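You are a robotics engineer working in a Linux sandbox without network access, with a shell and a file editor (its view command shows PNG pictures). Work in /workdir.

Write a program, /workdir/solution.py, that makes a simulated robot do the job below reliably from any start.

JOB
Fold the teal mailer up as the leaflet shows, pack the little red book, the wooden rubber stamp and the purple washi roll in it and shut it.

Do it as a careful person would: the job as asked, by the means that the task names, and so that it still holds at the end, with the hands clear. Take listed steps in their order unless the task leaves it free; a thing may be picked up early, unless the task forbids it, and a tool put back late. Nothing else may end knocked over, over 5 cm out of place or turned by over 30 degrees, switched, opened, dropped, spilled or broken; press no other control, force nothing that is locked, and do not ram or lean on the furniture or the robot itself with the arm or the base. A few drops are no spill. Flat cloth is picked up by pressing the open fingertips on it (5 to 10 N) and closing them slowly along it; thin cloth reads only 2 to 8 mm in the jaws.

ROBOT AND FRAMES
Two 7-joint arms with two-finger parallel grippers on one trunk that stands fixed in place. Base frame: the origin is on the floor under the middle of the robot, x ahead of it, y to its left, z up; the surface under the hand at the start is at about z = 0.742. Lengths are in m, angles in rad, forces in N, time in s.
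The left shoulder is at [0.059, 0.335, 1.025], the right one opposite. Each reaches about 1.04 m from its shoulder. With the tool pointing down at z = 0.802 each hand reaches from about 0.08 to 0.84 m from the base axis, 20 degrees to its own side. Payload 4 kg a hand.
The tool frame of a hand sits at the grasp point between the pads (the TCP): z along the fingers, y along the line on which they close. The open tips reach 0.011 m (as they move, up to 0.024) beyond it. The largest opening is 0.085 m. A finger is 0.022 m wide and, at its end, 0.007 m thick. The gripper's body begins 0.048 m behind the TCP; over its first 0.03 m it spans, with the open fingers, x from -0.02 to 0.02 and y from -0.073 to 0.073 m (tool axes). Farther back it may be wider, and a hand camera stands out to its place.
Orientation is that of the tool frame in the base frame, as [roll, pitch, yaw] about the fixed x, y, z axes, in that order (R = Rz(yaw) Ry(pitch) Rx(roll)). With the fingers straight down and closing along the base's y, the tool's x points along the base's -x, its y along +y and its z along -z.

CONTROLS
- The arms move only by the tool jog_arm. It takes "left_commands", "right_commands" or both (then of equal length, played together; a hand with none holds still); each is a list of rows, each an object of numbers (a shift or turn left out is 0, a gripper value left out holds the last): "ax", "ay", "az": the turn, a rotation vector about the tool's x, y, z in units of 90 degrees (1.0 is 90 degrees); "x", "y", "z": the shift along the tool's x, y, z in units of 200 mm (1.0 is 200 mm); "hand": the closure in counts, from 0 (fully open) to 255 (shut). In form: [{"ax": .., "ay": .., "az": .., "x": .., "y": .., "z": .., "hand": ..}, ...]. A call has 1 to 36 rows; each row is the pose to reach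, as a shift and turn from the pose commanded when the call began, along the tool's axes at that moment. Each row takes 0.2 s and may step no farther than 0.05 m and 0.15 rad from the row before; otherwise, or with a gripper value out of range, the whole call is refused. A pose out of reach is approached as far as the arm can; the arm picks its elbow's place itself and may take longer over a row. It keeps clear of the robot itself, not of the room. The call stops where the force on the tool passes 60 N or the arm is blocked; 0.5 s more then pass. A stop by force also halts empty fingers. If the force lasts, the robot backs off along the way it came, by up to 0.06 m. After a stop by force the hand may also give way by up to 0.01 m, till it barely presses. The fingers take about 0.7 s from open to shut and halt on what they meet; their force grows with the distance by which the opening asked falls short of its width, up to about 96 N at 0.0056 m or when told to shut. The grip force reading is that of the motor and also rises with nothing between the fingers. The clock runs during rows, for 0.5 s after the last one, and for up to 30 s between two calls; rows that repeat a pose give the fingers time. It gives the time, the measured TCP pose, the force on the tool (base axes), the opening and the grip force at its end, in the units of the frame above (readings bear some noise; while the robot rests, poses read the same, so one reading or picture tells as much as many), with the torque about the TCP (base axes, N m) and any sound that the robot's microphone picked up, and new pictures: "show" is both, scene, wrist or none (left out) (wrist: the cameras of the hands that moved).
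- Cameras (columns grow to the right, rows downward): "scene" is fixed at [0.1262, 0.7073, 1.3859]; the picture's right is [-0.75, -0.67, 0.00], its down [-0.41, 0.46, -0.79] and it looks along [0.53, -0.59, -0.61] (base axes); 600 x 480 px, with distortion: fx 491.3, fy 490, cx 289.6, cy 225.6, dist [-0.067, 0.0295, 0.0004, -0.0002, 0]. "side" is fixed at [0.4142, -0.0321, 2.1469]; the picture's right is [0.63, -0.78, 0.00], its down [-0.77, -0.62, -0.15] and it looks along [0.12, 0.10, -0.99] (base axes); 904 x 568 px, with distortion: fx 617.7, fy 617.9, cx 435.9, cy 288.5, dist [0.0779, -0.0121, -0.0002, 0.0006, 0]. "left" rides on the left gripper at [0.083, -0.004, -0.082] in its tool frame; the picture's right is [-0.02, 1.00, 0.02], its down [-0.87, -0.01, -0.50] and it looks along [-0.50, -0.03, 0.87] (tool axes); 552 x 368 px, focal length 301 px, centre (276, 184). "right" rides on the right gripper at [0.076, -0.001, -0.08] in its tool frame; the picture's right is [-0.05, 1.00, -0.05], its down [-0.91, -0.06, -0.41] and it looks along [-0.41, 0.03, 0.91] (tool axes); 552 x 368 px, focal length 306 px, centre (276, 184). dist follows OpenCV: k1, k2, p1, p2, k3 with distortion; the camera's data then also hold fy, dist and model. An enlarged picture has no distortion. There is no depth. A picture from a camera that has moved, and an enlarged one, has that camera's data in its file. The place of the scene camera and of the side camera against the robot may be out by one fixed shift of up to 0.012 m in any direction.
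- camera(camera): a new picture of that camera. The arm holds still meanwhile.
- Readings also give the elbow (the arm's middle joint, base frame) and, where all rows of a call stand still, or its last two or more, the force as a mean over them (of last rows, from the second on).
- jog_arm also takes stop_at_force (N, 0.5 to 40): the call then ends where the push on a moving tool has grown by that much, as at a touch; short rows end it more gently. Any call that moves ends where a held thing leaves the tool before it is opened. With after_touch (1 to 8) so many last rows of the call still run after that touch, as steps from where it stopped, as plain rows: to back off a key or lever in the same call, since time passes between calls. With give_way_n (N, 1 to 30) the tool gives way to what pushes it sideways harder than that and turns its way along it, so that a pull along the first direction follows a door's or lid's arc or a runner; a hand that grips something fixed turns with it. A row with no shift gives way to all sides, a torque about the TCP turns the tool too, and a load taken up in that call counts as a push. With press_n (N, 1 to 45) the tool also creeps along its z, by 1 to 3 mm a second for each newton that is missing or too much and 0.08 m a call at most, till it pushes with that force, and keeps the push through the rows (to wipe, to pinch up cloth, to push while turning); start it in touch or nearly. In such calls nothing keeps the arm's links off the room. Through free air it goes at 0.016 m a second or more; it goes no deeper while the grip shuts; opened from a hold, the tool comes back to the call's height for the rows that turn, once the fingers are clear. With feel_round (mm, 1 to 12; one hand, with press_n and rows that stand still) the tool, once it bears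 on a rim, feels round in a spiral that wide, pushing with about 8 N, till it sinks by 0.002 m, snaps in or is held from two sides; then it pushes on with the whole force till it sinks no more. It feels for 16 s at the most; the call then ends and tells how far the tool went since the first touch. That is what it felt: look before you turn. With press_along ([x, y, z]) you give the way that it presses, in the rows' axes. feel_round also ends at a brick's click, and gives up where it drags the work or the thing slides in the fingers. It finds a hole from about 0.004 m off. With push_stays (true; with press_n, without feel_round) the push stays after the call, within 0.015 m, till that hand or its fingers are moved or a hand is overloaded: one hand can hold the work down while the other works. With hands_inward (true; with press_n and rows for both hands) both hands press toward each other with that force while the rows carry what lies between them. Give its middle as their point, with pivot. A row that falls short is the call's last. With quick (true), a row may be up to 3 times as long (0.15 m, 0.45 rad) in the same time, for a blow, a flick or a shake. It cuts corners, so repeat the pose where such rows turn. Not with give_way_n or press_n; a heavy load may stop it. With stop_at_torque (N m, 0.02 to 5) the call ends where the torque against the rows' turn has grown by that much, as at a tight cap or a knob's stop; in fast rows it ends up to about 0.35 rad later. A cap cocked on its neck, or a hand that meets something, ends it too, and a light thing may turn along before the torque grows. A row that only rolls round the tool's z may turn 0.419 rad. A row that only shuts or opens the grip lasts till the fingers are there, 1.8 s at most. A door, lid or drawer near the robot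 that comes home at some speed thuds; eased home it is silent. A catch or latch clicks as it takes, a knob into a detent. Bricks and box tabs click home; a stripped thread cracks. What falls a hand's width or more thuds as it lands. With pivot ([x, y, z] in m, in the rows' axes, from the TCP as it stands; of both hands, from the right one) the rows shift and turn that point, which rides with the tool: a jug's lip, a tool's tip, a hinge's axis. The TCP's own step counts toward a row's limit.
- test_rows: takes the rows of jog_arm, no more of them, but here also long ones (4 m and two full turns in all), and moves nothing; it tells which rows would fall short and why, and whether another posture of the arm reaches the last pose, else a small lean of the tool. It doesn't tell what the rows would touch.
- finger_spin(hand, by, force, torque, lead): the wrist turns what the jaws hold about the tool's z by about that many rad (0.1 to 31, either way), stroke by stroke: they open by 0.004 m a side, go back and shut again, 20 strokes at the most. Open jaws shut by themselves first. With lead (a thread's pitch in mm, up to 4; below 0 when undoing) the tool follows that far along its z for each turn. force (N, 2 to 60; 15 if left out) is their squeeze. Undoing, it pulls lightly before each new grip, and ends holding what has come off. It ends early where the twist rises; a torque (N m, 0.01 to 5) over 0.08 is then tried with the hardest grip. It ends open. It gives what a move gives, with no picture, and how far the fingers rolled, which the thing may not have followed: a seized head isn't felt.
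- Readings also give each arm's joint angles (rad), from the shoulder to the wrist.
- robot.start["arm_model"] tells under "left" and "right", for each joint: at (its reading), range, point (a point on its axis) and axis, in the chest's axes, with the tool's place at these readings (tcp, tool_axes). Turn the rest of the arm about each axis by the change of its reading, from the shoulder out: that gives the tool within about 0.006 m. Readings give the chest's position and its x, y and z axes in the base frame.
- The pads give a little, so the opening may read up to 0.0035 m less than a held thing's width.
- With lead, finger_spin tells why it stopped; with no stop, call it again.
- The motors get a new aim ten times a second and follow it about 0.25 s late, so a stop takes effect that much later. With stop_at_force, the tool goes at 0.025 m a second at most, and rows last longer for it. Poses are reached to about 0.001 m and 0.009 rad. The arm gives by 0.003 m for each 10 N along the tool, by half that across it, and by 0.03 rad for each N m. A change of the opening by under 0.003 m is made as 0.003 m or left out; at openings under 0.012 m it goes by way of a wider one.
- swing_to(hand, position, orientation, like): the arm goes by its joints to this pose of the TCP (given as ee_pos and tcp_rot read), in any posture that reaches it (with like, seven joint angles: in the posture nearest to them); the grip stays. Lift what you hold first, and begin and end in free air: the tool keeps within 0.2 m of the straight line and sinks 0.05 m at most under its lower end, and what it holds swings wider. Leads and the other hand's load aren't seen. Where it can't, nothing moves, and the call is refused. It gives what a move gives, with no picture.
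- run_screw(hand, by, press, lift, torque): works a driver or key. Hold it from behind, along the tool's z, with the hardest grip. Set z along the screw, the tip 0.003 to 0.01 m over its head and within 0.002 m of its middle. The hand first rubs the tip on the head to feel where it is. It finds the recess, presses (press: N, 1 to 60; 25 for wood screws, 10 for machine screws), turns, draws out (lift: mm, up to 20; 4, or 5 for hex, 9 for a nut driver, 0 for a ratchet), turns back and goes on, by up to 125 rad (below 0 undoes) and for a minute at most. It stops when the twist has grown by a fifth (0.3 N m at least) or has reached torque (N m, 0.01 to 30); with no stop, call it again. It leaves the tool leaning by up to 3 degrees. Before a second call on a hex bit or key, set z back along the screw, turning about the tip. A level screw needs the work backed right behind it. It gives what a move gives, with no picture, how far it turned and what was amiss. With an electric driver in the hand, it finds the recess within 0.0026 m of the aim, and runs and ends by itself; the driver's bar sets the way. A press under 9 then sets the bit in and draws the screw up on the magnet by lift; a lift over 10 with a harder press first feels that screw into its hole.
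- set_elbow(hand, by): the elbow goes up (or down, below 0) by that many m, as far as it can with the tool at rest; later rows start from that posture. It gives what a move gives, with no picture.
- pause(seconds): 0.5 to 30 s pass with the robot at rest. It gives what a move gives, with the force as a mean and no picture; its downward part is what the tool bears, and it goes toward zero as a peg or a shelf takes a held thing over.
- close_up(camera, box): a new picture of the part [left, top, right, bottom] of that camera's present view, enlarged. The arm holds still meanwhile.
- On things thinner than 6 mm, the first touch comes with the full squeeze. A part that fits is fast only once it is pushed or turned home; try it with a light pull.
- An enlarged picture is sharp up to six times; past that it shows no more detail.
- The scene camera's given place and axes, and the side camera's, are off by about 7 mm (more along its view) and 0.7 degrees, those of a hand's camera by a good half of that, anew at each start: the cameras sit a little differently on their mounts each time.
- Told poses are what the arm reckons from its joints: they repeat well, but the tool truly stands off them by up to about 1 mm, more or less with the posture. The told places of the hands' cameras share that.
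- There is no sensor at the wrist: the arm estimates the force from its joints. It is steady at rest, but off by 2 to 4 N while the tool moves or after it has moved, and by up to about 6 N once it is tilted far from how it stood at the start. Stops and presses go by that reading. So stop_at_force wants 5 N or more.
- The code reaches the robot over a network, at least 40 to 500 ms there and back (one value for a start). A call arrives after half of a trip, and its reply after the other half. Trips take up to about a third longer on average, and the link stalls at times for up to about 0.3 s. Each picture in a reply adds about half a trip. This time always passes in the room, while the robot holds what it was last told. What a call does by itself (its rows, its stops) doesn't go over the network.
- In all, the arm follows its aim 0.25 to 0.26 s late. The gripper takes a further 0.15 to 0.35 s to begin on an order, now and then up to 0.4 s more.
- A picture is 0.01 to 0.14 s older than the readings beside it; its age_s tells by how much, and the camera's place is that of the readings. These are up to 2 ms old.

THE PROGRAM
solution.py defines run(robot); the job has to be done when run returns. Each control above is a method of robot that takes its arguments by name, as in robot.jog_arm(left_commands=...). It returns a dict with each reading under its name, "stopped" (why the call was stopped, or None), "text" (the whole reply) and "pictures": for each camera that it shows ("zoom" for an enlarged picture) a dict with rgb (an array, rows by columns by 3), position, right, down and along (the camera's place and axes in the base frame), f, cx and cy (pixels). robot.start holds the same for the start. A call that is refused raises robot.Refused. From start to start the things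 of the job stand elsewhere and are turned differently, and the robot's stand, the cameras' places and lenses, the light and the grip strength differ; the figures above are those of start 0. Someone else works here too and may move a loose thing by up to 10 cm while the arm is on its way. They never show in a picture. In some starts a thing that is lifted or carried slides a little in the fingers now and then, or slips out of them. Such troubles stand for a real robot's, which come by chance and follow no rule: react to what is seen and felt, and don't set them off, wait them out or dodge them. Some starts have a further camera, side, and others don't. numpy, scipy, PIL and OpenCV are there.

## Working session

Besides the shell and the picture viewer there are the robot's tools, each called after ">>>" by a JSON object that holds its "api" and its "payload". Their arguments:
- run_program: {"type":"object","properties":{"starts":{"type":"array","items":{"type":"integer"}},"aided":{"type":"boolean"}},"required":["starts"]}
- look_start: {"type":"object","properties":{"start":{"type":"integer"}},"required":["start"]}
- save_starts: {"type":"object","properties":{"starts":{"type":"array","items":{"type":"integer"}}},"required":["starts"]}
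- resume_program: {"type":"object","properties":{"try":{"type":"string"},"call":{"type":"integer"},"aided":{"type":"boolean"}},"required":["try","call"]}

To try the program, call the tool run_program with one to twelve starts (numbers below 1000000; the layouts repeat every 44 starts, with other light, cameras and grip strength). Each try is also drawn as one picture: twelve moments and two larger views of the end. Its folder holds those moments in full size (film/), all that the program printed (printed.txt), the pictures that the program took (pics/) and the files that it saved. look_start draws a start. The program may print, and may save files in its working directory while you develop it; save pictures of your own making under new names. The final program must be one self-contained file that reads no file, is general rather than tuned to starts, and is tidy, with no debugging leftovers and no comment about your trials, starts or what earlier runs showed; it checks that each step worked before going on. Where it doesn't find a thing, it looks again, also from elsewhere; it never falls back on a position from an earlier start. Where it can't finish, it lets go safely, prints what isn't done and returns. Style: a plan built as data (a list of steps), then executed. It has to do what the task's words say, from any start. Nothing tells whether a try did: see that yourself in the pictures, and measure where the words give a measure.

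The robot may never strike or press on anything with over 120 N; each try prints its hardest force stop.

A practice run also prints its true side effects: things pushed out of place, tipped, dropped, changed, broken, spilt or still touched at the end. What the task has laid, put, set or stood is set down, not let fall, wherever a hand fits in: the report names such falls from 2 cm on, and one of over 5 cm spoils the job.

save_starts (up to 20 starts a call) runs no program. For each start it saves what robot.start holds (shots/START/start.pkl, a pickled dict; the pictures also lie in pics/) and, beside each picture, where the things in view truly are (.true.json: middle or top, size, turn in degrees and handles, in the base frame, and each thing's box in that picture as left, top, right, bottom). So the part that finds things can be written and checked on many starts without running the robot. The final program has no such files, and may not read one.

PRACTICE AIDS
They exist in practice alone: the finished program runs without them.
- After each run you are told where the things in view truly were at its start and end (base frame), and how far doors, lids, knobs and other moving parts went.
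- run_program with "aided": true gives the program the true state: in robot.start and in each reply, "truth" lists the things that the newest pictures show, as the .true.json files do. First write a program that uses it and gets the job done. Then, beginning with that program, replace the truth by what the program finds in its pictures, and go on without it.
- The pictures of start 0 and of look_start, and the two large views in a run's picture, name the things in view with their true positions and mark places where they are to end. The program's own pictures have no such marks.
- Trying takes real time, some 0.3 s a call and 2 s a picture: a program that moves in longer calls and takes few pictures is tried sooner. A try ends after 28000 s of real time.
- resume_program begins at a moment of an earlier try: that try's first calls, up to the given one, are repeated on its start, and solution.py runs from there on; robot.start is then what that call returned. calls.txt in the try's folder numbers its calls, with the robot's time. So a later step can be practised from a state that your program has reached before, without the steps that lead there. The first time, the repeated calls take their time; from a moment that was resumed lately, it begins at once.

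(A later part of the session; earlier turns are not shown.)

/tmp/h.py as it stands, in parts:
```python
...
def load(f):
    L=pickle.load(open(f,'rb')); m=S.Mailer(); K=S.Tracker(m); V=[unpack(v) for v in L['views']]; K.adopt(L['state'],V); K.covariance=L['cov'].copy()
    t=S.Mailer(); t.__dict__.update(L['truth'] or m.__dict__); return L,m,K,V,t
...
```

View /tmp/a.png

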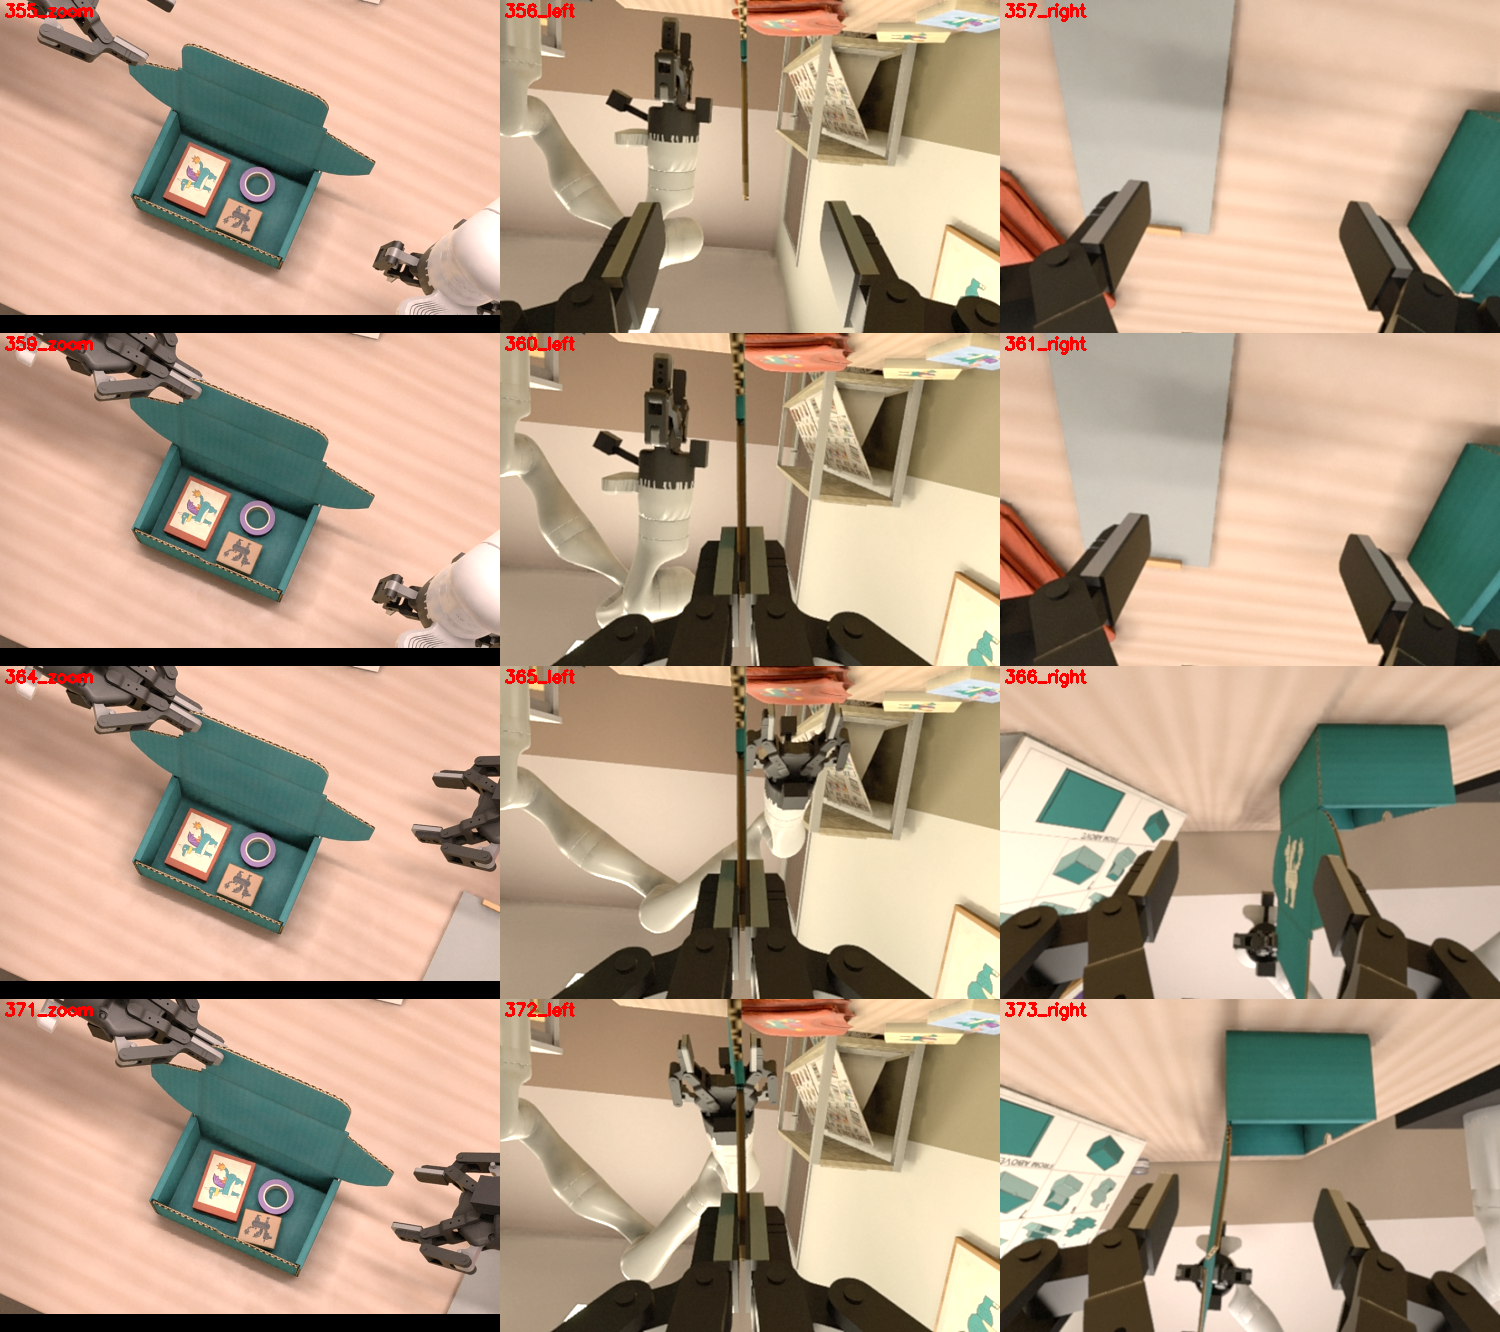

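```bash
cd /workdir && for f in 356_left 360_left 365_left 372_left 378_left 361_right 366_right 373_right 379_right; do python3 -c "
import json,sys; d=json.load(open('runs/060_start445/pics/$f.json')); print('$f', *[d[k] for k in ('position','right','along')])"; done; for f in 342 355 359 364 371 377 380; do cat runs/060_start445/pics/${f}_zoom.json | tr -d ' \n' | cut -c1-260; echo; done; echo; for f in $(ls runs/060_start444/pics/*right.json | tail -21 | head -5); do python3 -c "
import json,sys; d=json.load(open('$f')); print('$f'[-14:], *[d[k] for k in ('position','right','along')])"; done; cat src/b_see.py
```

```text
356_left [0.5639, 0.421, 0.9519] [0.9961, 0.0081, -0.088] [0.0244, -0.9822, 0.186]
360_left [0.564, 0.3807, 0.9384] [0.9956, 0.0079, -0.0931] [0.0252, -0.9822, 0.1859]
365_left [0.5639, 0.3807, 0.9385] [0.9956, 0.0081, -0.0929] [0.0254, -0.9821, 0.1862]
372_left [0.564, 0.3806, 0.9378] [0.9955, 0.0054, -0.0945] [0.0235, -0.9813, 0.1911]
378_left [0.5641, 0.3808, 0.9384] [0.9955, 0.0057, -0.0945] [0.0235, -0.9819, 0.1882]
361_right [0.3835, -0.0734, 0.9457] [-0.1065, 0.9943, -0.0044] [0.4751, 0.0471, -0.8787]
366_right [0.6232, -0.1238, 0.8599] [-0.9978, -0.0612, 0.0235] [-0.0634, 0.992, -0.1091]
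373_right [0.5313, -0.1053, 0.8713] [-0.9977, -0.0618, 0.0265] [-0.0643, 0.992, -0.1088]
379_right [0.5319, -0.1052, 0.8705] [-0.9982, -0.0536, 0.0237] [-0.0558, 0.9929, -0.1045]
{"position":[0.2535,-0.9126,1.5886],"right":[0.9743,-0.2252,0.0],"down":[-0.1285,-0.556,-0.8212],"along":[0.1849,0.8001,-0.5707],"f":1464.7,"cx":286.8,"cy":294.4,"age_s":0.026}

{"position":[0.261,0.0753,1.8342],"right":[0.4003,-0.9164,0.0],"down":[-0.9054,-0.3955,-0.1544],"along":[0.1415,0.0618,-0.988],"f":1549.5,"cx":427.5,"cy":473.9,"age_s":0.042}

{"position":[0.261,0.0753,1.8342],"right":[0.4003,-0.9164,0.0],"down":[-0.9054,-0.3955,-0.1544],"along":[0.1415,0.0618,-0.988],"f":1538.1,"cx":427.8,"cy":474.2,"age_s":0.033}

{"position":[0.261,0.0753,1.8342],"right":[0.4003,-0.9164,0.0],"down":[-0.9054,-0.3955,-0.1544],"along":[0.1415,0.0618,-0.988],"f":1538.1,"cx":427.8,"cy":474.2,"age_s":0.027}

{"position":[0.261,0.0753,1.8342],"right":[0.4003,-0.9164,0.0],"down":[-0.9054,-0.3955,-0.1544],"along":[0.1415,0.0618,-0.988],"f":1549.1,"cx":467.8,"cy":477.1,"age_s":0.035}

{"position":[0.261,0.0753,1.8342],"right":[0.4003,-0.9164,0.0],"down":[-0.9054,-0.3955,-0.1544],"along":[0.1415,0.0618,-0.988],"f":1554.7,"cx":466.2,"cy":479.6,"age_s":0.033}

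{"position":[0.261,0.0753,1.8342],"right":[0.4003,-0.9164,0.0],"down":[-0.9054,-0.3955,-0.1544],"along":[0.1415,0.0618,-0.988],"f":1567.3,"cx":425.5,"cy":483.0,"age_s":0.037}


317_right.json [0.2835, -0.1914, 0.8608] [0.5001, 0.866, 0.0044] [0.5254, -0.2994, -0.7964]
321_right.json [0.2833, -0.1908, 0.8343] [0.5001, 0.866, 0.0042] [0.5252, -0.2993, -0.7966]
328_right.json [0.3725, 0.1792, 0.932] [0.0032, 0.991, -0.134] [0.6076, -0.1084, -0.7869]
329_right.json [0.3725, 0.1792, 0.9322] [0.0033, 0.991, -0.1338] [0.6077, -0.1083, -0.7868]
335_right.json [0.392, 0.1957, 0.9372] [0.0024, 1.0, 0.0009] [0.443, -0.0003, -0.8965]

# ---------------------------------------------------------------- seeing the mailer

CAMERAS = ("left", "right", "scene", "side")


def unit(vectors):
    return vectors / np.maximum(np.linalg.norm(vectors, axis=-1, keepdims=True), 1e-9)


def ramp(values, low, high):
    return np.clip((values - low) / (high - low), 0, 1)


def teal(colours):
    red, green, blue = np.moveaxis(colours, -1, 0)
    return ramp((np.minimum(green, blue) - red) / (np.maximum(green, blue) + 12), 0.12, 0.26)


class View:
    """A picture, the place that it was taken from, and balls that cover the robot as it stood then."""

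    def __init__(self, camera, picture, arms):
        self.camera, self.arms = camera, arms
        self.focal, self.centre = picture["f"], np.array([picture["cx"], picture["cy"]]) - 0.5
        self.told_place = self.place = np.array(picture["position"]) * 1000
        self.told_axes = self.axes = np.array([picture[axis] for axis in ("right", "down", "along")])
        rgb = np.ascontiguousarray(picture["rgb"], np.float32)
        if picture.get("dist") is not None:
            lens, plain = (np.array([[self.focal, 0, self.centre[0]], [0, f, self.centre[1]], [0, 0, 1]])
                           for f in (picture["fy"], self.focal))
            rgb = cv2.undistort(rgb, lens, np.array(picture["dist"], float), None, plain)
        self.rgb = cv2.GaussianBlur(rgb, (0, 0), 0.7)
        self.size = np.array(rgb.shape[1::-1])

    def correct(self, error):
        """Allow for the shift and turn by which the camera sits off its told place."""
        self.place = self.told_place + error[:3] @ self.told_axes
        self.axes = turn(error[3:]).T @ self.told_axes

    def pixels(self, points):
        seen = (points - self.place) @ self.axes.T
        return np.where(seen[..., 2:] > 10, self.focal * seen[..., :2] / np.maximum(seen[..., 2:], 10) + self.centre, -99)

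    def shows(self, points):
        pixels = self.pixels(points)
        return np.all((pixels > 2) & (pixels < self.size - 3), axis=-1)

    def blocked(self, points):
        """Whether the robot may be in the way of each line of sight."""
        centres, sights = self.arms[:, :3] - self.place, points - self.place
        along = unit(sights) @ centres.T
        abreast = np.clip(along, 0, np.linalg.norm(sights, axis=1, keepdims=True))
        gap = np.sum(centres ** 2, axis=1) - self.arms[:, 3] ** 2
        return np.any((gap > 0) & (gap - 2 * abreast * along + abreast ** 2 < 0), axis=1)

    def card_evidence(self):
        """Far points all over the picture, and for each how much speaks for card on the way there."""
        pixels = np.stack(np.meshgrid(*[np.arange(8, size - 4, 18) for size in self.size]), axis=-1).reshape(-1, 2)
        points = self.place + 900 * np.column_stack([(pixels - self.centre) / self.focal, np.ones(len(pixels))]) @ self.axes
        evidence = teal(self.colours(points[None])[0]) - 0.5
        return points, evidence * ((evidence > 0) | ~self.blocked(points))

    def colours(self, points):
        """The colours at a two-way array of points."""
        pixels = np.clip(self.pixels(points), -9, 9999).astype(np.float32)
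        return cv2.remap(self.rgb, pixels, None, cv2.INTER_LINEAR, borderMode=cv2.BORDER_REPLICATE)


def level_grid(middle, reach, step):
    """Points of a level square; x grows with the column and y with the row."""
    across = np.arange(-reach, reach + step / 2, step)
    return np.asarray(middle, float) + across[None, :, None] * X + across[:, None, None] * Y


def find_blank(view, height):
    """Match the flat blank's outline against the teal on the table. Gives the match, 0 to 1, and the mailer."""
    step, grid = 5.0, level_grid((520, 200, height), 800, 5.0)
    evidence = ((teal(view.colours(grid)) - 0.3) * view.shows(grid)).astype(np.float32)
    best = 0, None
    for yaw in range(-180, 180, 3):
        shape = np.zeros((141, 141), np.float32)
        for panel in PANELS.values():
            cv2.fillPoly(shape, [np.int32((panel.outline @ turn(Z, yaw)[:2, :2].T / step + 70) * 16)], 1, shift=4)
        pattern = 2 * shape - cv2.dilate(shape, np.ones((13, 13)))
        _, match, _, (column, row) = cv2.minMaxLoc(cv2.filter2D(evidence, -1, pattern / np.abs(pattern).sum() * 2,
                                                                borderType=cv2.BORDER_CONSTANT))
        if match > best[0]:
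            best = match, Mailer(grid[row, column], yaw)
    return best


def trace_blank():
    """Points all round each panel, the way out at each, whether it is on a cut edge, and a map of the flat blank."""
    chart = np.full((1400, 1400), -1, np.int16)
    rims = []
    for index, panel in enumerate(PANELS.values()):
        cv2.fillPoly(chart, [np.int32(np.round(2 * panel.outline + 700))], index)
        sense = np.sign(cv2.contourArea(panel.outline.astype(np.float32), True))
        for a, b in zip(panel.outline, np.roll(panel.outline, -1, axis=0)):
            count = int(np.linalg.norm(b - a) / 4.5)
            rims += [(index, *(a + (b - a) * (k + 0.5) / count), CARD / 2, *np.cross([*unit(b - a), 0], sense * Z)) for k in range(count)]
    panel, point, out = np.hsplit(np.array(rims), [1, 4])
    column, row = np.int32(2 * (point + 1.5 * out) + 700).T[:2]
    plain = np.abs(point[:, 1]) < 250
    return panel[plain, 0].astype(int), point[plain], out[plain], chart[row, column][plain] < 0, chart


RIM_PANEL, RIM_POINT, RIM_OUT, RIM_CUT, CHART = trace_blank()
CREASES = list(PANELS)


def hangs_on(name, crease):
    return name is not None and (name == crease or hangs_on(PANELS[name].parent, crease))


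CARRIES = np.array([[hangs_on(name, crease) for name in PANELS] for crease in PANELS])


class Solid:
    """The mailer's panels, placed in the robot's frame."""

    def __init__(self, mailer):
        placed = mailer.placements().values()
        self.origin = mailer.origin
        self.rotations = np.array([mailer.axes @ rotation for rotation, _ in placed])
        self.shifts = mailer.to_base([shift for _, shift in placed])

    def first_hit(self, eye, points):
        """How far each line of sight runs till it meets card."""
        rays = np.einsum("nj,pjk->pnk", unit(points - eye), self.rotations)
        starts = np.einsum("pj,pjk->pk", eye - self.shifts, self.rotations)[:, None]
        reach = (CARD / 2 - starts[..., 2]) / np.where(np.abs(rays[..., 2]) < 1e-6, 1e-6, rays[..., 2])
        cells = np.clip(2 * (starts + reach[..., None] * rays) + 700.5, 0, 1399).astype(int)
        hit = (CHART[cells[..., 1], cells[..., 0]] == np.arange(len(PANELS))[:, None]) & (reach > 0)
        return np.where(hit, reach, np.inf).min(axis=0)

    def overlap(self, views, evidence):
        return sum(np.isfinite(self.first_hit(view.place, points)) @ weight for view, (points, weight) in zip(views, evidence))

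    def edges(self, view, chosen=slice(None)):
        """Those rim points at which the teal should end in a view: their panels, places and the ways across the edge."""
        panel = RIM_PANEL[chosen]
        rotations = self.rotations[panel]
        points, out = (np.einsum("njk,nk->nj", rotations, flat[chosen]) for flat in (RIM_POINT, RIM_OUT))
        points += self.shifts[panel]
        face = rotations[:, :, 2] * np.sign(np.sum(rotations[:, :, 2] * (view.place - points), axis=1, keepdims=True))
        points += CARD / 2 * face
        distance, ray = np.linalg.norm(points - view.place, axis=1), unit(points - view.place)
        facing, cut_facing = -np.sum(face * ray, axis=1), -np.sum(out * ray, axis=1)
        across = unit(out * facing[:, None] - face * cut_facing[:, None])
        inside, near, beyond = self.first_hit(view.place, np.vstack([points + by * across for by in (-1.5, 2, 5)])).reshape(3, -1)
        cut_shows = (RIM_CUT[chosen] & (CARD * cut_facing > np.maximum(1.5, 2 * distance / view.focal))
                     & (near > distance) & (beyond > distance - 15))
        good = (view.shows(points + 4 * across) & view.shows(points - 4 * across) & ~view.blocked(points)
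                & (facing > 0.15) & (np.hypot(facing, cut_facing) > 0.4) & (distance > 40)
                & (inside > distance - 12) & (cut_shows | np.isinf(near) & np.isinf(beyond)))
        return panel[good], points[good], across[good]

    def leverage(self, view, panel, points, across):
        """How far edge points move across their edges for a change of each entry in the tracker's state."""
        def moment(about):
            return np.radians(np.cross(points - about, across))

        bends = [moment(rotation @ part.hinge + shift) @ rotation @ np.cross(part.out, Z) * carried[panel]
                 for part, rotation, shift, carried in zip(PANELS.values(), self.rotations, self.shifts, CARRIES)]
        camera = -np.hstack([across @ view.axes.T, moment(view.place) @ view.axes.T])
        return np.column_stack([across, moment(self.origin)[:, 2], *bends, *[camera * (name == view.camera) for name in CAMERAS]])


def edge_offsets(view, points, across, reach):
    """How far out from each point the teal ends in the picture; not a number where it does not end within reach."""
    if not len(points):
        return np.zeros(0)
    along = np.arange(-np.ceil(np.max(reach)) - 3, np.ceil(np.max(reach)) + 3.1, 0.5)
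    colours = view.colours(points[:, None] + along[:, None] * across[:, None])
    card, along = teal(colours), along[5:-5]
    drop = np.minimum(card[:, :-10], card[:, 2:-8]) - np.minimum(card[:, 8:-2], card[:, 10:])
    slope = np.linalg.norm(colours[:, 6:-4] - colours[:, 4:-6], axis=2)
    crossing = (card[:, 4:-6] > 0.5) & (card[:, 5:-5] <= 0.5) & (drop > 0.6)
    nearest = along[np.where(crossing, np.abs(along), np.inf).argmin(axis=1)]
    blur = np.maximum(0.7, 1.5 * np.linalg.norm(points - view.place, axis=1, keepdims=True) / view.focal)
    weight = slope ** 3 * np.exp(-0.5 * ((along - nearest[:, None]) / blur) ** 2) + 1e-9
    offsets = weight @ along / weight.sum(axis=1)
    return np.where(crossing.any(axis=1) & (np.abs(offsets) < reach), offsets, np.nan)


class Tracker:
    """A Kalman filter on the mailer's edges for its place and turn, its creases, and how each camera really sits."""

    BENDS = slice(4, 4 + len(PANELS))

    def __init__(self, mailer):
        self.mailer = mailer
        self.errors = np.zeros((len(CAMERAS), 6))
        on_hand, fixed = [4, 4, 9, 0.45, 0.45, 0.45], [10, 10, 18, 0.8, 0.8, 0.8]
        self.covariance = np.diag(np.square([30, 30, 8, 3] + [0.0] * len(PANELS) + 2 * on_hand + 2 * fixed))

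    def state(self):
        return np.r_[self.mailer.origin, self.mailer.yaw, list(self.mailer.bend.values()), self.errors.ravel()]

    def adopt(self, state, views):
        self.mailer.origin, self.mailer.yaw = state[:3].copy(), state[3]
        self.mailer.bend.update(zip(PANELS, state[self.BENDS]))
        self.errors = state[self.BENDS.stop:].reshape(-1, 6)
        for view in views:
            view.correct(self.errors[CAMERAS.index(view.camera)])

    def may_have_slid(self, by):
        self.covariance[:4, :4] += np.diag(np.square([by, by, 0, by / 3]))

    def may_have_bent(self, name, by):
        index = 4 + CREASES.index(name)
        self.covariance[index] = self.covariance[:, index] = 0
        self.covariance[index, index] = by ** 2

    def firm_rims(self):
        """The rim points that hang on no crease whose angle is still to be found."""
        return ~CARRIES[np.diag(self.covariance)[self.BENDS] > 36].any(axis=0)[RIM_PANEL]

    def felt_table(self, height):
        gain = self.covariance[2] / (self.covariance[2, 2] + 0.1)
        self.adopt(self.state() + gain * (height - self.mailer.origin[2]), [])
        self.covariance -= np.outer(gain, self.covariance[2])

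    def search_place(self, views):
        """Find the mailer again, by the area that it covers, after it has slid far."""
        evidence, state = [view.card_evidence() for view in views], self.state()

        def misfit(change):
            self.mailer.origin, self.mailer.yaw = state[:3] + (*change[:2], 0), state[3] + change[2] / 3
            return np.linalg.norm(change) / 10 - Solid(self.mailer).overlap(views, evidence)

        tries = [minimize(misfit, np.zeros(3), method="Nelder-Mead", options=dict(initial_simplex=np.eye(4, 3) * by, xatol=1, fatol=1))
                 for by in (40, -40)]
        misfit(min(tries, key=lambda found: found.fun).x)
        self.may_have_slid(10)

    def search_bend(self, views, name):
        """Try a crease at all angles and keep the one that shows best, unless nothing shows at any."""
        self.may_have_bent(name, 3)
        chosen, evidence = CARRIES[CREASES.index(name)][RIM_PANEL] & self.firm_rims(), [view.card_evidence() for view in views]
        expected, scores, overlaps = self.mailer.bend[name], [], []
        angles = np.r_[expected, np.arange(min(-50 if "ear" in name else 0, expected - 25), expected + 25, 2.5)]
        for angle in angles:
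            solid = Solid(self.mailer.bent(**{name: angle}))
            offsets = np.concatenate([edge_offsets(view, *solid.edges(view, chosen)[1:], 4) for view in views])
            scores.append(np.sum(np.nan_to_num(1 - (offsets / 3.5) ** 2, nan=-0.3)))
            overlaps.append(solid.overlap(views, evidence))
        surprise = ramp(np.abs(angles - expected), 0, 30)
        merit = scores * (1 - surprise / 2) - 8 * np.sqrt(surprise) + np.minimum(0, np.subtract(overlaps, max(overlaps)) + 8)
        self.mailer.bend[name] = angles[np.argmax(merit)]

    def fit(self, views, tolerances, trial=False):
        """Draw the estimate to the edges in the views. Tells what share of the edges then lies where it should."""
        prior, chosen = self.state(), self.firm_rims()
        for tolerance in tolerances:
            solid, information, pull, found = Solid(self.mailer), 0 * self.covariance, 0 * prior, []
            for view in views:
                panel, points, across = solid.edges(view, chosen)
                offsets = edge_offsets(view, points, across, 2.5 * tolerance)
                seen = np.isfinite(offsets)
                leverage = solid.leverage(view, panel[seen], points[seen], across[seen])
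                weight = 1 / (1 + (offsets[seen] / tolerance) ** 2) ** 2 / (2 + seen.sum() / 40)
                information += leverage.T * weight @ leverage
                pull += leverage.T * weight @ (offsets[seen] + leverage @ (self.state() - prior))
                found.extend(seen)
            covariance = np.linalg.solve(np.eye(len(prior)) + self.covariance @ information, self.covariance)
            self.adopt(prior + covariance @ pull, views)
        if not trial:
            self.covariance = (covariance + covariance.T) / 2
        return (sum(found) + 10) / (len(found) + 10)

    def follow(self, views, worked):
        """Bring the estimate up to date after work on these creases."""
        for name in worked:
            self.may_have_bent(name, 10)
        before = self.state()
        if self.fit(views, (5, 4, 3, 2), trial=True) < 0.6:
            self.adopt(before, views)
            self.search_place(views)
            before = self.state()
            self.fit(views, (5, 4, 3, 2), trial=True)
        for name in worked:
            self.search_bend(views, name)
            before[4 + CREASES.index(name)] = self.mailer.bend[name]
        self.adopt(before, views)
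        return self.fit(views, (5, 4, 3, 2, 1.5, 1, 1))


def arm_shape(hand, pose, elbow):
    """Balls that cover an arm and its hand, as rows of centre and radius."""
    half, end = pose.width / 2, tip_reach(pose.width)
    pairs = [(0, half + 5, end - 7, 15), (0, half + 6, end - 20, 15), (0, half + 7, end - 33, 16), (0, half + 17, end - 46, 24),
             (0, half / 2 + 44, -52, 24), (0, 58, -75, 26), (0, half / 2 + 10, -52, 26), (58, 22, -146, 34)]
    balls = [(x, s * y, z, radius) for x, y, z, radius in pairs for s in (1, -1)]
    balls += [(0, 0, z, 50) for z in range(-100, -340, -35)] + [(83, 0, -92, 28), (-42, 0, -98, 28)]
    balls = [(*(pose.tcp + pose.rotation @ ball[:3]), ball[3]) for ball in np.array(balls)]
    for joint in (SHOULDER[hand], pose.tcp - WRIST * pose.rotation[:, 2]):
        balls += [(*centre, 56) for centre in np.linspace(joint, elbow, 11)]
    return np.array(balls)


class Eyes:
    """Takes pictures and keeps track of the mailer in them."""

    def __init__(self, robot, hands):
        self.robot, self.hands, self.mailer = robot, hands, hands.mailer
        self.tracker = Tracker(self.mailer)
        self.first = {camera: self.view(camera, picture) for camera, picture in robot.start["pictures"].items() if camera in CAMERAS}

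    def arms(self):
        return np.vstack([arm_shape(hand, self.hands.read_pose(hand), np.array(self.hands.reading[hand + "_elbow"]) * 1000)
                          for hand in SIDE])

    def view(self, camera, picture=None):
        view = View(camera, picture or self.hands.heard(self.robot.camera(camera=camera))["pictures"][camera], self.arms())
        view.correct(self.tracker.errors[CAMERAS.index(camera)])
        return view

    def close_ups(self):
        """An enlarged picture of the mailer from the fixed camera that sees most of it, if one sees enough."""
        solid, seen = Solid(self.mailer), {}
        for camera in self.first.keys() - SIDE.keys():
            view = self.first[camera]
            view.arms = self.arms()
            view.correct(self.tracker.errors[CAMERAS.index(camera)])
            seen[view] = view.pixels(solid.edges(view)[1])
        view = max(seen, key=lambda view: len(seen[view]))
        if len(seen[view]) < 20:
            return []
        half = view.size * min(0.5, np.max((np.ptp(seen[view], axis=0) / 2 + 25) / view.size))
        middle = np.clip((seen[view].min(axis=0) + seen[view].max(axis=0)) / 2, half, view.size - half)
        box = [int(value) for value in (*(middle - half), *(middle + half))]
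        return [self.view(view.camera, self.hands.heard(self.robot.close_up(camera=view.camera, box=box))["pictures"]["zoom"])]

    def look(self, worked, slid, locked):
        """Bring the estimate up to date, with a second look if the first fits badly. Tells how well it fits, 0 to 1."""
        for _ in range(2):
            self.tracker.may_have_slid(slid)
            for name in PANELS:
                raised = any(abs(self.mailer.bend[crease]) > 5 for crease in PANELS if hangs_on(name, crease))
                self.tracker.may_have_bent(name, 2.5 if raised and name not in locked else 0)
            share = self.tracker.follow(self.close_ups() + [self.view(hand) for hand in SIDE], worked)
            if share > 0.55:
                break
        return share
```

```bash
cd /workdir && ls && wc -l solution.py src/*.py && cmp solution.py dev/final_060.py && cat src/f_shut.py
```

```text
__pycache__
dev
pics
runs
shots
solution.py
src
start0
  1742 solution.py
   332 src/a_core.py
   347 src/b_see.py
   115 src/c_things.py
   419 src/d_fold.py
   201 src/e_pack.py
   157 src/f_shut.py
   166 src/z_plan.py
  3479 total

# ---------------------------------------------------------------- shutting

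LID = PANELS["flap"].hinge[0] - PANELS["lid"].hinge[0]
TUCKED = 122


def fold_wing(job, hand):
    """Roll a wing round with one finger and pinch it toward the lid, so that it springs back to square."""
    hands, mailer, s, name = job.hands, job.mailer, SIDE[hand], hand + " wing"
    crease = mailer.crease(name, (188, 0))
    rotation = turn(Y, 90 - mailer.bend["back"] - mailer.bend["lid"]) @ stance(90 * s, (0, 55 * s))
    back = rotation[:, 1] * np.sign(rotation[:, 1] @ crease.up)

    def roll(angle, radius=None):
        ahead = crease.ahead(angle)
        tip = crease.back_face(angle, radius or np.interp(angle, (80, 150), (48, 32))) - ahead * finger_stands_out(rotation, back, ahead)
        width = (tip - crease.point) @ crease.up + CARD / 2 + np.interp(angle, (95, 125), (14, 0)) if angle > 90 else 64
        return pad_at(tip, -crease.up, rotation, width)

    travel_round(job, **{hand: moved(roll(-20), 70 * s * Y)})
    job.look()
    for _ in range(2):
        hands.go(hand, *map(roll, spread(-20, 100, 8)), *map(roll, spread(105, 160, 5)), step=20, rest=24)
        hands.go(hand, *map(roll, spread(150, 70, 8)), roll(40, 110))
        mailer.bend[name] = 93
        if job.stands(name, 84, 120):
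            return
    job.check(name, 78, 120)


def at_flap(mailer, hand, width, **bends):
    """Where a hand is that has the tuck flap between its fingers, from the side."""
    s, state = SIDE[hand], mailer.bent(**bends)
    along = state.crease("flap").along(state.bend["flap"])
    camera, fingers = s * Y * sin(18) - along * cos(18), -s * Y * cos(18) - along * sin(18)
    return tips_at(state.spot("flap", (293, 60 * s, CARD / 2)), np.column_stack([camera, np.cross(fingers, camera), fingers]), width)


def hold_flap(job, hand):
    """Take the lid by its tuck flap, from the other hand if that holds it."""
    hands, mailer = job.hands, job.mailer
    astride = at_flap(mailer, hand, 60)
    hands.go_freely({hand: [drawn_back(astride, 100), drawn_back(astride, 50)]})
    job.look()
    hands.go(hand, *[at_flap(mailer, hand, width) for width in spread(60, 0.7, 6)], step=20, rest=4)
    if job.holder:
        leave_flap(job, 30, 0)
    job.holder = hand
    job.look()


def leave_flap(job, width, spring):
    """Give the flap room to spring back, and draw the fingers off over its corner, away from the wing."""
    hands, hand, crease, angle = job.hands, job.holder, job.mailer.crease("flap"), job.mailer.bend["flap"]
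    free = hands.shifted(hand, -spring * crease.ahead(angle), width + 2 * spring)
    hands.go(hand, *[hands.shifted(hand, width=width)] * 6, free, rest=4)
    hands.go(hand, *[moved(drawn_back(free, by), min(by, 20) * crease.along(angle)) for by in (8, 16, 24, 40, 100)])
    job.holder = None


def back_the_box(job, hand, y, z, lean):
    """Set the shut fingers against the back wall, so that the box cannot slide away."""
    s = SIDE[hand]
    backing = tips_at((72, y, z), stance(8, lean))
    job.hands.go_freely({hand: [moved(backing, (20, 200 * s - backing.tcp[1], 110)),
                                moved(backing, (20, 140 * s - backing.tcp[1], 0)), moved(backing, 20 * X)]})
    job.look()
    job.hands.go(hand, backing, step=8)


def stop_backing(job, hand):
    s, backing = SIDE[hand], job.hands.asked(hand)
    job.hands.go(hand, moved(backing, 12 * X), moved(backing, (20, 140 * s - backing.tcp[1], 0)),
                 moved(backing, (20, 200 * s - backing.tcp[1], 110)))


def fold_flap(job):
    """Bend the flap and the lid together, so that their creases balance and do not shove the box."""
    mailer, start = job.mailer, job.mailer.bend["lid"]
    job.lock({"back": 90.5})
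    back_the_box(job, "left", 80, 30, (3, 54))
    stages = [dict(flap=flap, lid=np.interp(flap, (0, 16, 88), (start, min(start + 14, 16), 16))) for flap in spread(0, 88, 4)]
    job.hands.go("right", *[moved(at_flap(mailer, "right", 0.7, **bends), -Z) for bends in stages], rest=5)
    if job.hands.width("right") < CARD / 2:
        raise Failed("the tuck flap slipped out of the fingers")
    mailer.bend.update(lid=15, flap=89)
    stop_backing(job, "left")
    job.check("lid", 0, 35, "flap")


def astride_ridge(mailer, radius, y, lid, flap, slack=0):
    """Where the left hand is that has one fingertip on the tuck flap, this far from its crease, and one on the lid."""
    state, rotation = mailer.bent(lid=lid, flap=flap), stance(90, (min(12, 48 - lid), 0))
    on_flap, inward = state.crease("flap", (0, y)).back_face(flap, radius), state.crease("lid").ahead(lid)
    width = (state.crease("lid").back_face(lid, 0) - on_flap) @ inward / (rotation[:, 1] @ inward)
    return pad_at(on_flap, X, rotation, width + slack)


def take_ridge(job):
    """The left hand takes the lid over by its bent edge, which frees the right to back the box."""
    hands, mailer = job.hands, job.mailer
    astride = astride_ridge(mailer, 36, -20, mailer.bend["lid"], mailer.bend["flap"], 8)
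    hands.go_freely({"left": [moved(astride, (0, 190, 50)), moved(astride, 50 * Z), moved(astride, 15 * Z)]})
    hands.go("left", astride, step=5)
    leave_flap(job, 10, 4)
    job.check("lid", -10, 35, "flap")
    back_the_box(job, "right", -30, 50, (17, -40))


def lower_ridge(job, goal):
    """Lower the lid toward this angle and squeeze the flap in, from wherever the fingertip bears on it now."""
    hands, mailer = job.hands, job.mailer
    tip = hands.tips("left") - hands.asked("left").rotation[:, 1] * hands.width("left") / 2
    crease = mailer.crease("flap", (0, tip[1]))
    offset = np.array([crease.out, crease.up]) @ (tip - crease.point)
    radius, lid, flap = np.linalg.norm(offset), mailer.bend["lid"], bearing(offset) + 2
    slack = hands.width("left") - astride_ridge(mailer, radius, tip[1], lid, flap).width
    last = min(goal, np.degrees(np.arccos((radius + 9) / LID)))
    parts = {angle: ramp(angle, lid, max(42, lid + 4)) for angle in spread(lid, max(last, lid + 4), 1.5)}
    hands.go("left", *[astride_ridge(mailer, radius, tip[1], angle, flap + (TUCKED - flap) * part, slack * (1 - part))
                       for angle, part in parts.items()], rest=2)
    if np.linalg.norm(hands.force("left")) > 22:
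        raise Failed("the lid is caught on the way down")
    mailer.bend.update(lid=last, flap=TUCKED - 3)
    job.check("lid", last - 15, last + 15, "flap")


def tuck_flap_in(job):
    """Bring the flap's edge in behind the front wall. One finger then stays over that wall as a guide while the other lowers the lid."""
    hands, mailer, y = job.hands, job.mailer, job.hands.tips("left")[1]

    def guiding(lid):
        guide, on_lid = np.array([np.interp(lid, (66, 84), (-57, -65)), y, 81]), mailer.crease("lid", (0, y)).back_face(lid, 61)
        span = on_lid - guide
        return pad_at(guide, X, stance(90, (-bearing(span[::2]), 0)), np.linalg.norm(span))

    lower_ridge(job, 44)
    lower_ridge(job, 67)
    hands.go("left", *map(guiding, spread(68, 89, 1.5)), step=3)
    stop_backing(job, "right")
    mailer.bend.update(lid=87, flap=92)
    job.check("flap", 80, 120)


def press_lid_home(job):
    """Keep the lid down till its crease has set, and ease off slowly so that it does not spring up."""
    hands, above = job.hands, over((-40, 0), stance(90), 0, 100)
    hands.go("left", hands.shifted("left", 30 * Z), above, rest=4)
    hands.go("left", moved(above, -35 * Z), step=5, rest=60)
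    home = hands.tips("left")[2] < 76
    job.mailer.bend.update(lid=90, flap=90)
    hands.go("left", moved(above, -15 * Z), step=2)
    hands.go("left", above, moved(above, (0, 100, 100)), step=15)
    if not home:
        raise Failed("the lid does not go all the way down")
    job.check("lid", 85, 97, "flap")
```

```bash
cd /workdir && cat src/z_plan.py && cat runs/060_start445/printed.txt | tail -40 && tail -40 runs/060_start445/calls.txt
```

```text
# ---------------------------------------------------------------- the plan

TABLE = 742.0
USUAL_JOINTS = (-0.3, 0.5, -0.8, 1.5, 0.4, 1.4, 2.5)


class Job:
    """The robot and all that it knows of the work."""

    def __init__(self, robot):
        self.robot = robot
        self.mailer = Mailer((0, 0, TABLE))
        self.hands = Hands(robot, self.mailer)
        self.eyes = Eyes(robot, self.hands)
        self.things, self.tray, self.covered = {}, None, 0.0
        self.nearest, self.holder, self.locked = None, None, set()

    def lock(self, bends):
        """These creases are now held at these angles."""
        self.mailer.bend.update(bends)
        self.locked |= bends.keys()

    def look(self, *worked, slid=None):
        return self.eyes.look(worked, slid or (1.5 if self.holder else 4), self.locked)

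    def stands(self, name, least, most, *others):
        """Whether a crease is seen to be bent within these bounds, after work on it and maybe on others."""
        self.look(name, *others)
        return least <= self.mailer.bend[name] <= most

    def check(self, name, least, most, *others):
        if not self.stands(name, least, most, *others):
            raise Failed(f"the {name} panel stands at {self.mailer.bend[name]:.0f} degrees")

    def check_raised(self, name, least, most):
        """Check a wall that has been raised from flat."""
        self.check(name, -90, most)
        if self.mailer.bend[name] < least:
            self.mailer.bend.update({other: 0.0 for other in PANELS if other != name and hangs_on(other, name)})
            raise Missed(f"the {name} wall stays down")


def stand_ready(job):
    """Bring an arm that starts in an odd posture to the usual one."""
    hands = job.hands
    for hand in SIDE:
        if np.abs(np.subtract(hands.reading[hand + "_joint angles"], USUAL_JOINTS)).max() > 1.4:
            hands.swing(hand, hands.asked(hand)._replace(rotation=stance(0)), USUAL_JOINTS[:6] + (-0.5,))


def find_mailer(job):
    """Find the flat blank in the first pictures, or else with the left hand's camera from above."""
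    mailer, tracker, views = job.mailer, job.eyes.tracker, list(job.eyes.first.values())
    for viewpoint in [(560, 280), (560, 100), None]:
        match, found, view = max(((*find_blank(view, TABLE), view) for view in views), key=lambda result: result[0])
        if match > 0.55:
            break
        if viewpoint is None:
            raise Failed("the blank is nowhere to be seen")
        travel(job, 330, left=over(viewpoint, stance(0), OPEN, 330))
        views = [job.eyes.view("left"), job.eyes.view("scene")]
    mailer.origin, mailer.yaw = found.origin, found.yaw
    tracker.fit([view], (6, 4, 3, 2, 1.5))
    tracker.fit([other for other in views if other is not view], (14, 12, 9, 6, 4, 3, 2, 1.5))


def find_things(job):
    """Find the things. They lie in a row, which shows where their tray is and which way it runs."""
    for name in LOOKS:
        if not spot_thing(job, name, job.eyes.first["right"], (520, -170), 280):
            seek(job, name)
    row = np.array([thing.top[:2] for thing in job.things.values()])
    middle = row.mean(axis=0)
    job.tray = Tray(middle, bearing(np.linalg.svd(row - middle)[2][0]), max(middle[1] + 60, row[:, 1].max() + 35))


def survey(job):
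    """See the blank from two sides with each hand, which shows how the cameras sit, and feel the table's height."""
    hands, mailer = job.hands, job.mailer
    for x, camera, height in [(-30, 140, 190), (60, -20, 90)]:
        places = {hand: over((x, 145 * s - 40), stance(-s * camera - mailer.yaw), OPEN, height) for hand, s in SIDE.items()}
        travel(job, height, **{hand: hands.within_reach(hand, place) for hand, place in places.items()})
        if job.look(slid=0.1) < 0.7:
            raise Failed("the blank does not look as it should")
    hands.go_together({hand: [over((35 * s, 120 * s - 50), places[hand].rotation, 0, height) for height in (50, 16)]
                       for hand, s in SIDE.items()}, step=25, rest=3)
    hands.go_together({hand: [hands.shifted(hand, -17 * Z)] for hand in SIDE}, step=4)
    for hand in SIDE:
        press(job, hand, 13)
    felt = np.mean([hands.tips(hand)[2] for hand in SIDE]) - CARD
    hands.go_together({hand: [hands.shifted(hand, 60 * Z)] for hand in SIDE}, step=20)
    job.eyes.tracker.felt_table(mailer.origin[2] + felt)


Step = namedtuple("Step", "what action arguments", defaults=[()])

PLAN = [
    Step("bring the arms to their usual posture", stand_ready),
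    Step("find the blank", find_mailer),
    Step("find the things to pack", find_things),
    Step("measure where the blank lies", survey),
    Step("turn the blank to face the robot", square_up),
    Step("raise the front wall", raise_front),
    Step("set the blank straight again", straighten),
    Step("raise the back wall", raise_back),
    Step("crease the back wall", overfold_back),
    Step("take hold of the front wall", hold_front_wall, ["right"]),
    Step("draw the mailer out", place_mailer, [500, 230, 10, 305, 788]),
    Step("fold the left ears in", fold_ears, ["left"]),
    Step("change hands", hold_front_wall, ["left"]),
    Step("fold the right ears in", fold_ears, ["right"]),
    Step("set the back wall upright", square_back_wall, ["right"]),
    Step("raise the right outer wall", raise_side, ["right"]),
    Step("roll the right inner wall in", roll_side, ["right"]),
    Step("change hands", hold_front_wall, ["right"]),
    Step("raise the left outer wall", raise_side, ["left"]),
    Step("roll the left inner wall in", roll_side, ["left"]),
    Step("draw the box to the tray", place_mailer, [490, 200, 0, 235, 700]),
    Step("let go of the front wall", leave_front_wall),
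    Step("pack the book", pack, ["book"]),
    Step("pack the stamp", pack, ["stamp"]),
    Step("pack the washi roll", pack_under_lid, ["roll"]),
    Step("take hold of the lid", hold_flap, ["left"]),
    Step("fold the right wing in", fold_wing, ["right"]),
    Step("change hands", hold_flap, ["right"]),
    Step("fold the left wing in", fold_wing, ["left"]),
    Step("fold the tuck flap in", fold_flap),
    Step("change hands", take_ridge),
    Step("tuck the flap in", tuck_flap_in),
    Step("press the lid home", press_lid_home),
]


def let_go_safely(job, hand):
    """Set down whatever a hand carries, open its fingers and draw it clear."""
    hands = job.hands
    hands.take_aim_from_reading(hand)
    if hand == "right" and holds(job) and hands.width(hand) > 12:
        hands.go(hand, hands.shifted(hand, -hands.tips(hand)[2] * Z), step=5, stop_at_force=7)
    opened = hands.shifted(hand, width=min(OPEN, hands.width(hand) + 10))
    hands.go(hand, opened, rest=5)
    hands.go(hand, drawn_back(opened, 20), step=5)
    hands.go(hand, drawn_back(opened, 80), moved(drawn_back(opened, 80), 60 * Z), step=5, stop_at_force=25)


def carry_out(job, step):
    for _ in range(2):
        with suppress(Missed):
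            return step.action(job, *step.arguments)
    return step.action(job, *step.arguments)


def run(robot):
    job = Job(robot)
    for index, step in enumerate(PLAN):
        try:
            carry_out(job, step)
        except (Failed, robot.Refused) as trouble:
            print(f"Could not {step.what}: {trouble}.")
            print("Not done: " + "; ".join(left.what for left in PLAN[index:]) + ".")
            for hand in sorted(SIDE, key=lambda hand: hand == job.holder):
                with suppress(Failed, robot.Refused):
                    let_go_safely(job, hand)
            return
    print("The mailer is folded, packed and shut.")
Could not fold the right wing in: the right wing panel stands at -3 degrees.
Not done: fold the right wing in; change hands; fold the left wing in; fold the tuck flap in; change hands; tuck the flap in; press the lid home.
306 575.8 s jog_arm
307 578.1 s jog_arm
308 579.4 s jog_arm
309 581.1 s jog_arm
310 581.3 s camera
311 584.2 s jog_arm
312 587.5 s jog_arm
313 587.7 s close_up
314 588.0 s camera
315 588.3 s camera
316 593.3 s jog_arm
317 593.5 s close_up
318 593.8 s camera
319 594.1 s camera
320 602.9 s jog_arm
321 604.2 s jog_arm
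322 604.4 s close_up
323 604.7 s camera
324 605.0 s camera
325 613.3 s jog_arm
326 617.8 s jog_arm
327 621.1 s jog_arm
328 621.3 s close_up
329 621.6 s camera
330 621.9 s camera
331 630.5 s jog_arm
332 635.4 s jog_arm
333 638.7 s jog_arm
334 638.9 s close_up
335 639.2 s camera
336 639.5 s camera
337 640.3 s close_up
338 640.6 s camera
339 640.9 s camera
340 644.4 s jog_arm
341 645.9 s jog_arm
342 651.4 s jog_arm
343 653.7 s jog_arm
344 655.1 s jog_arm
345 660.6 s jog_arm
```

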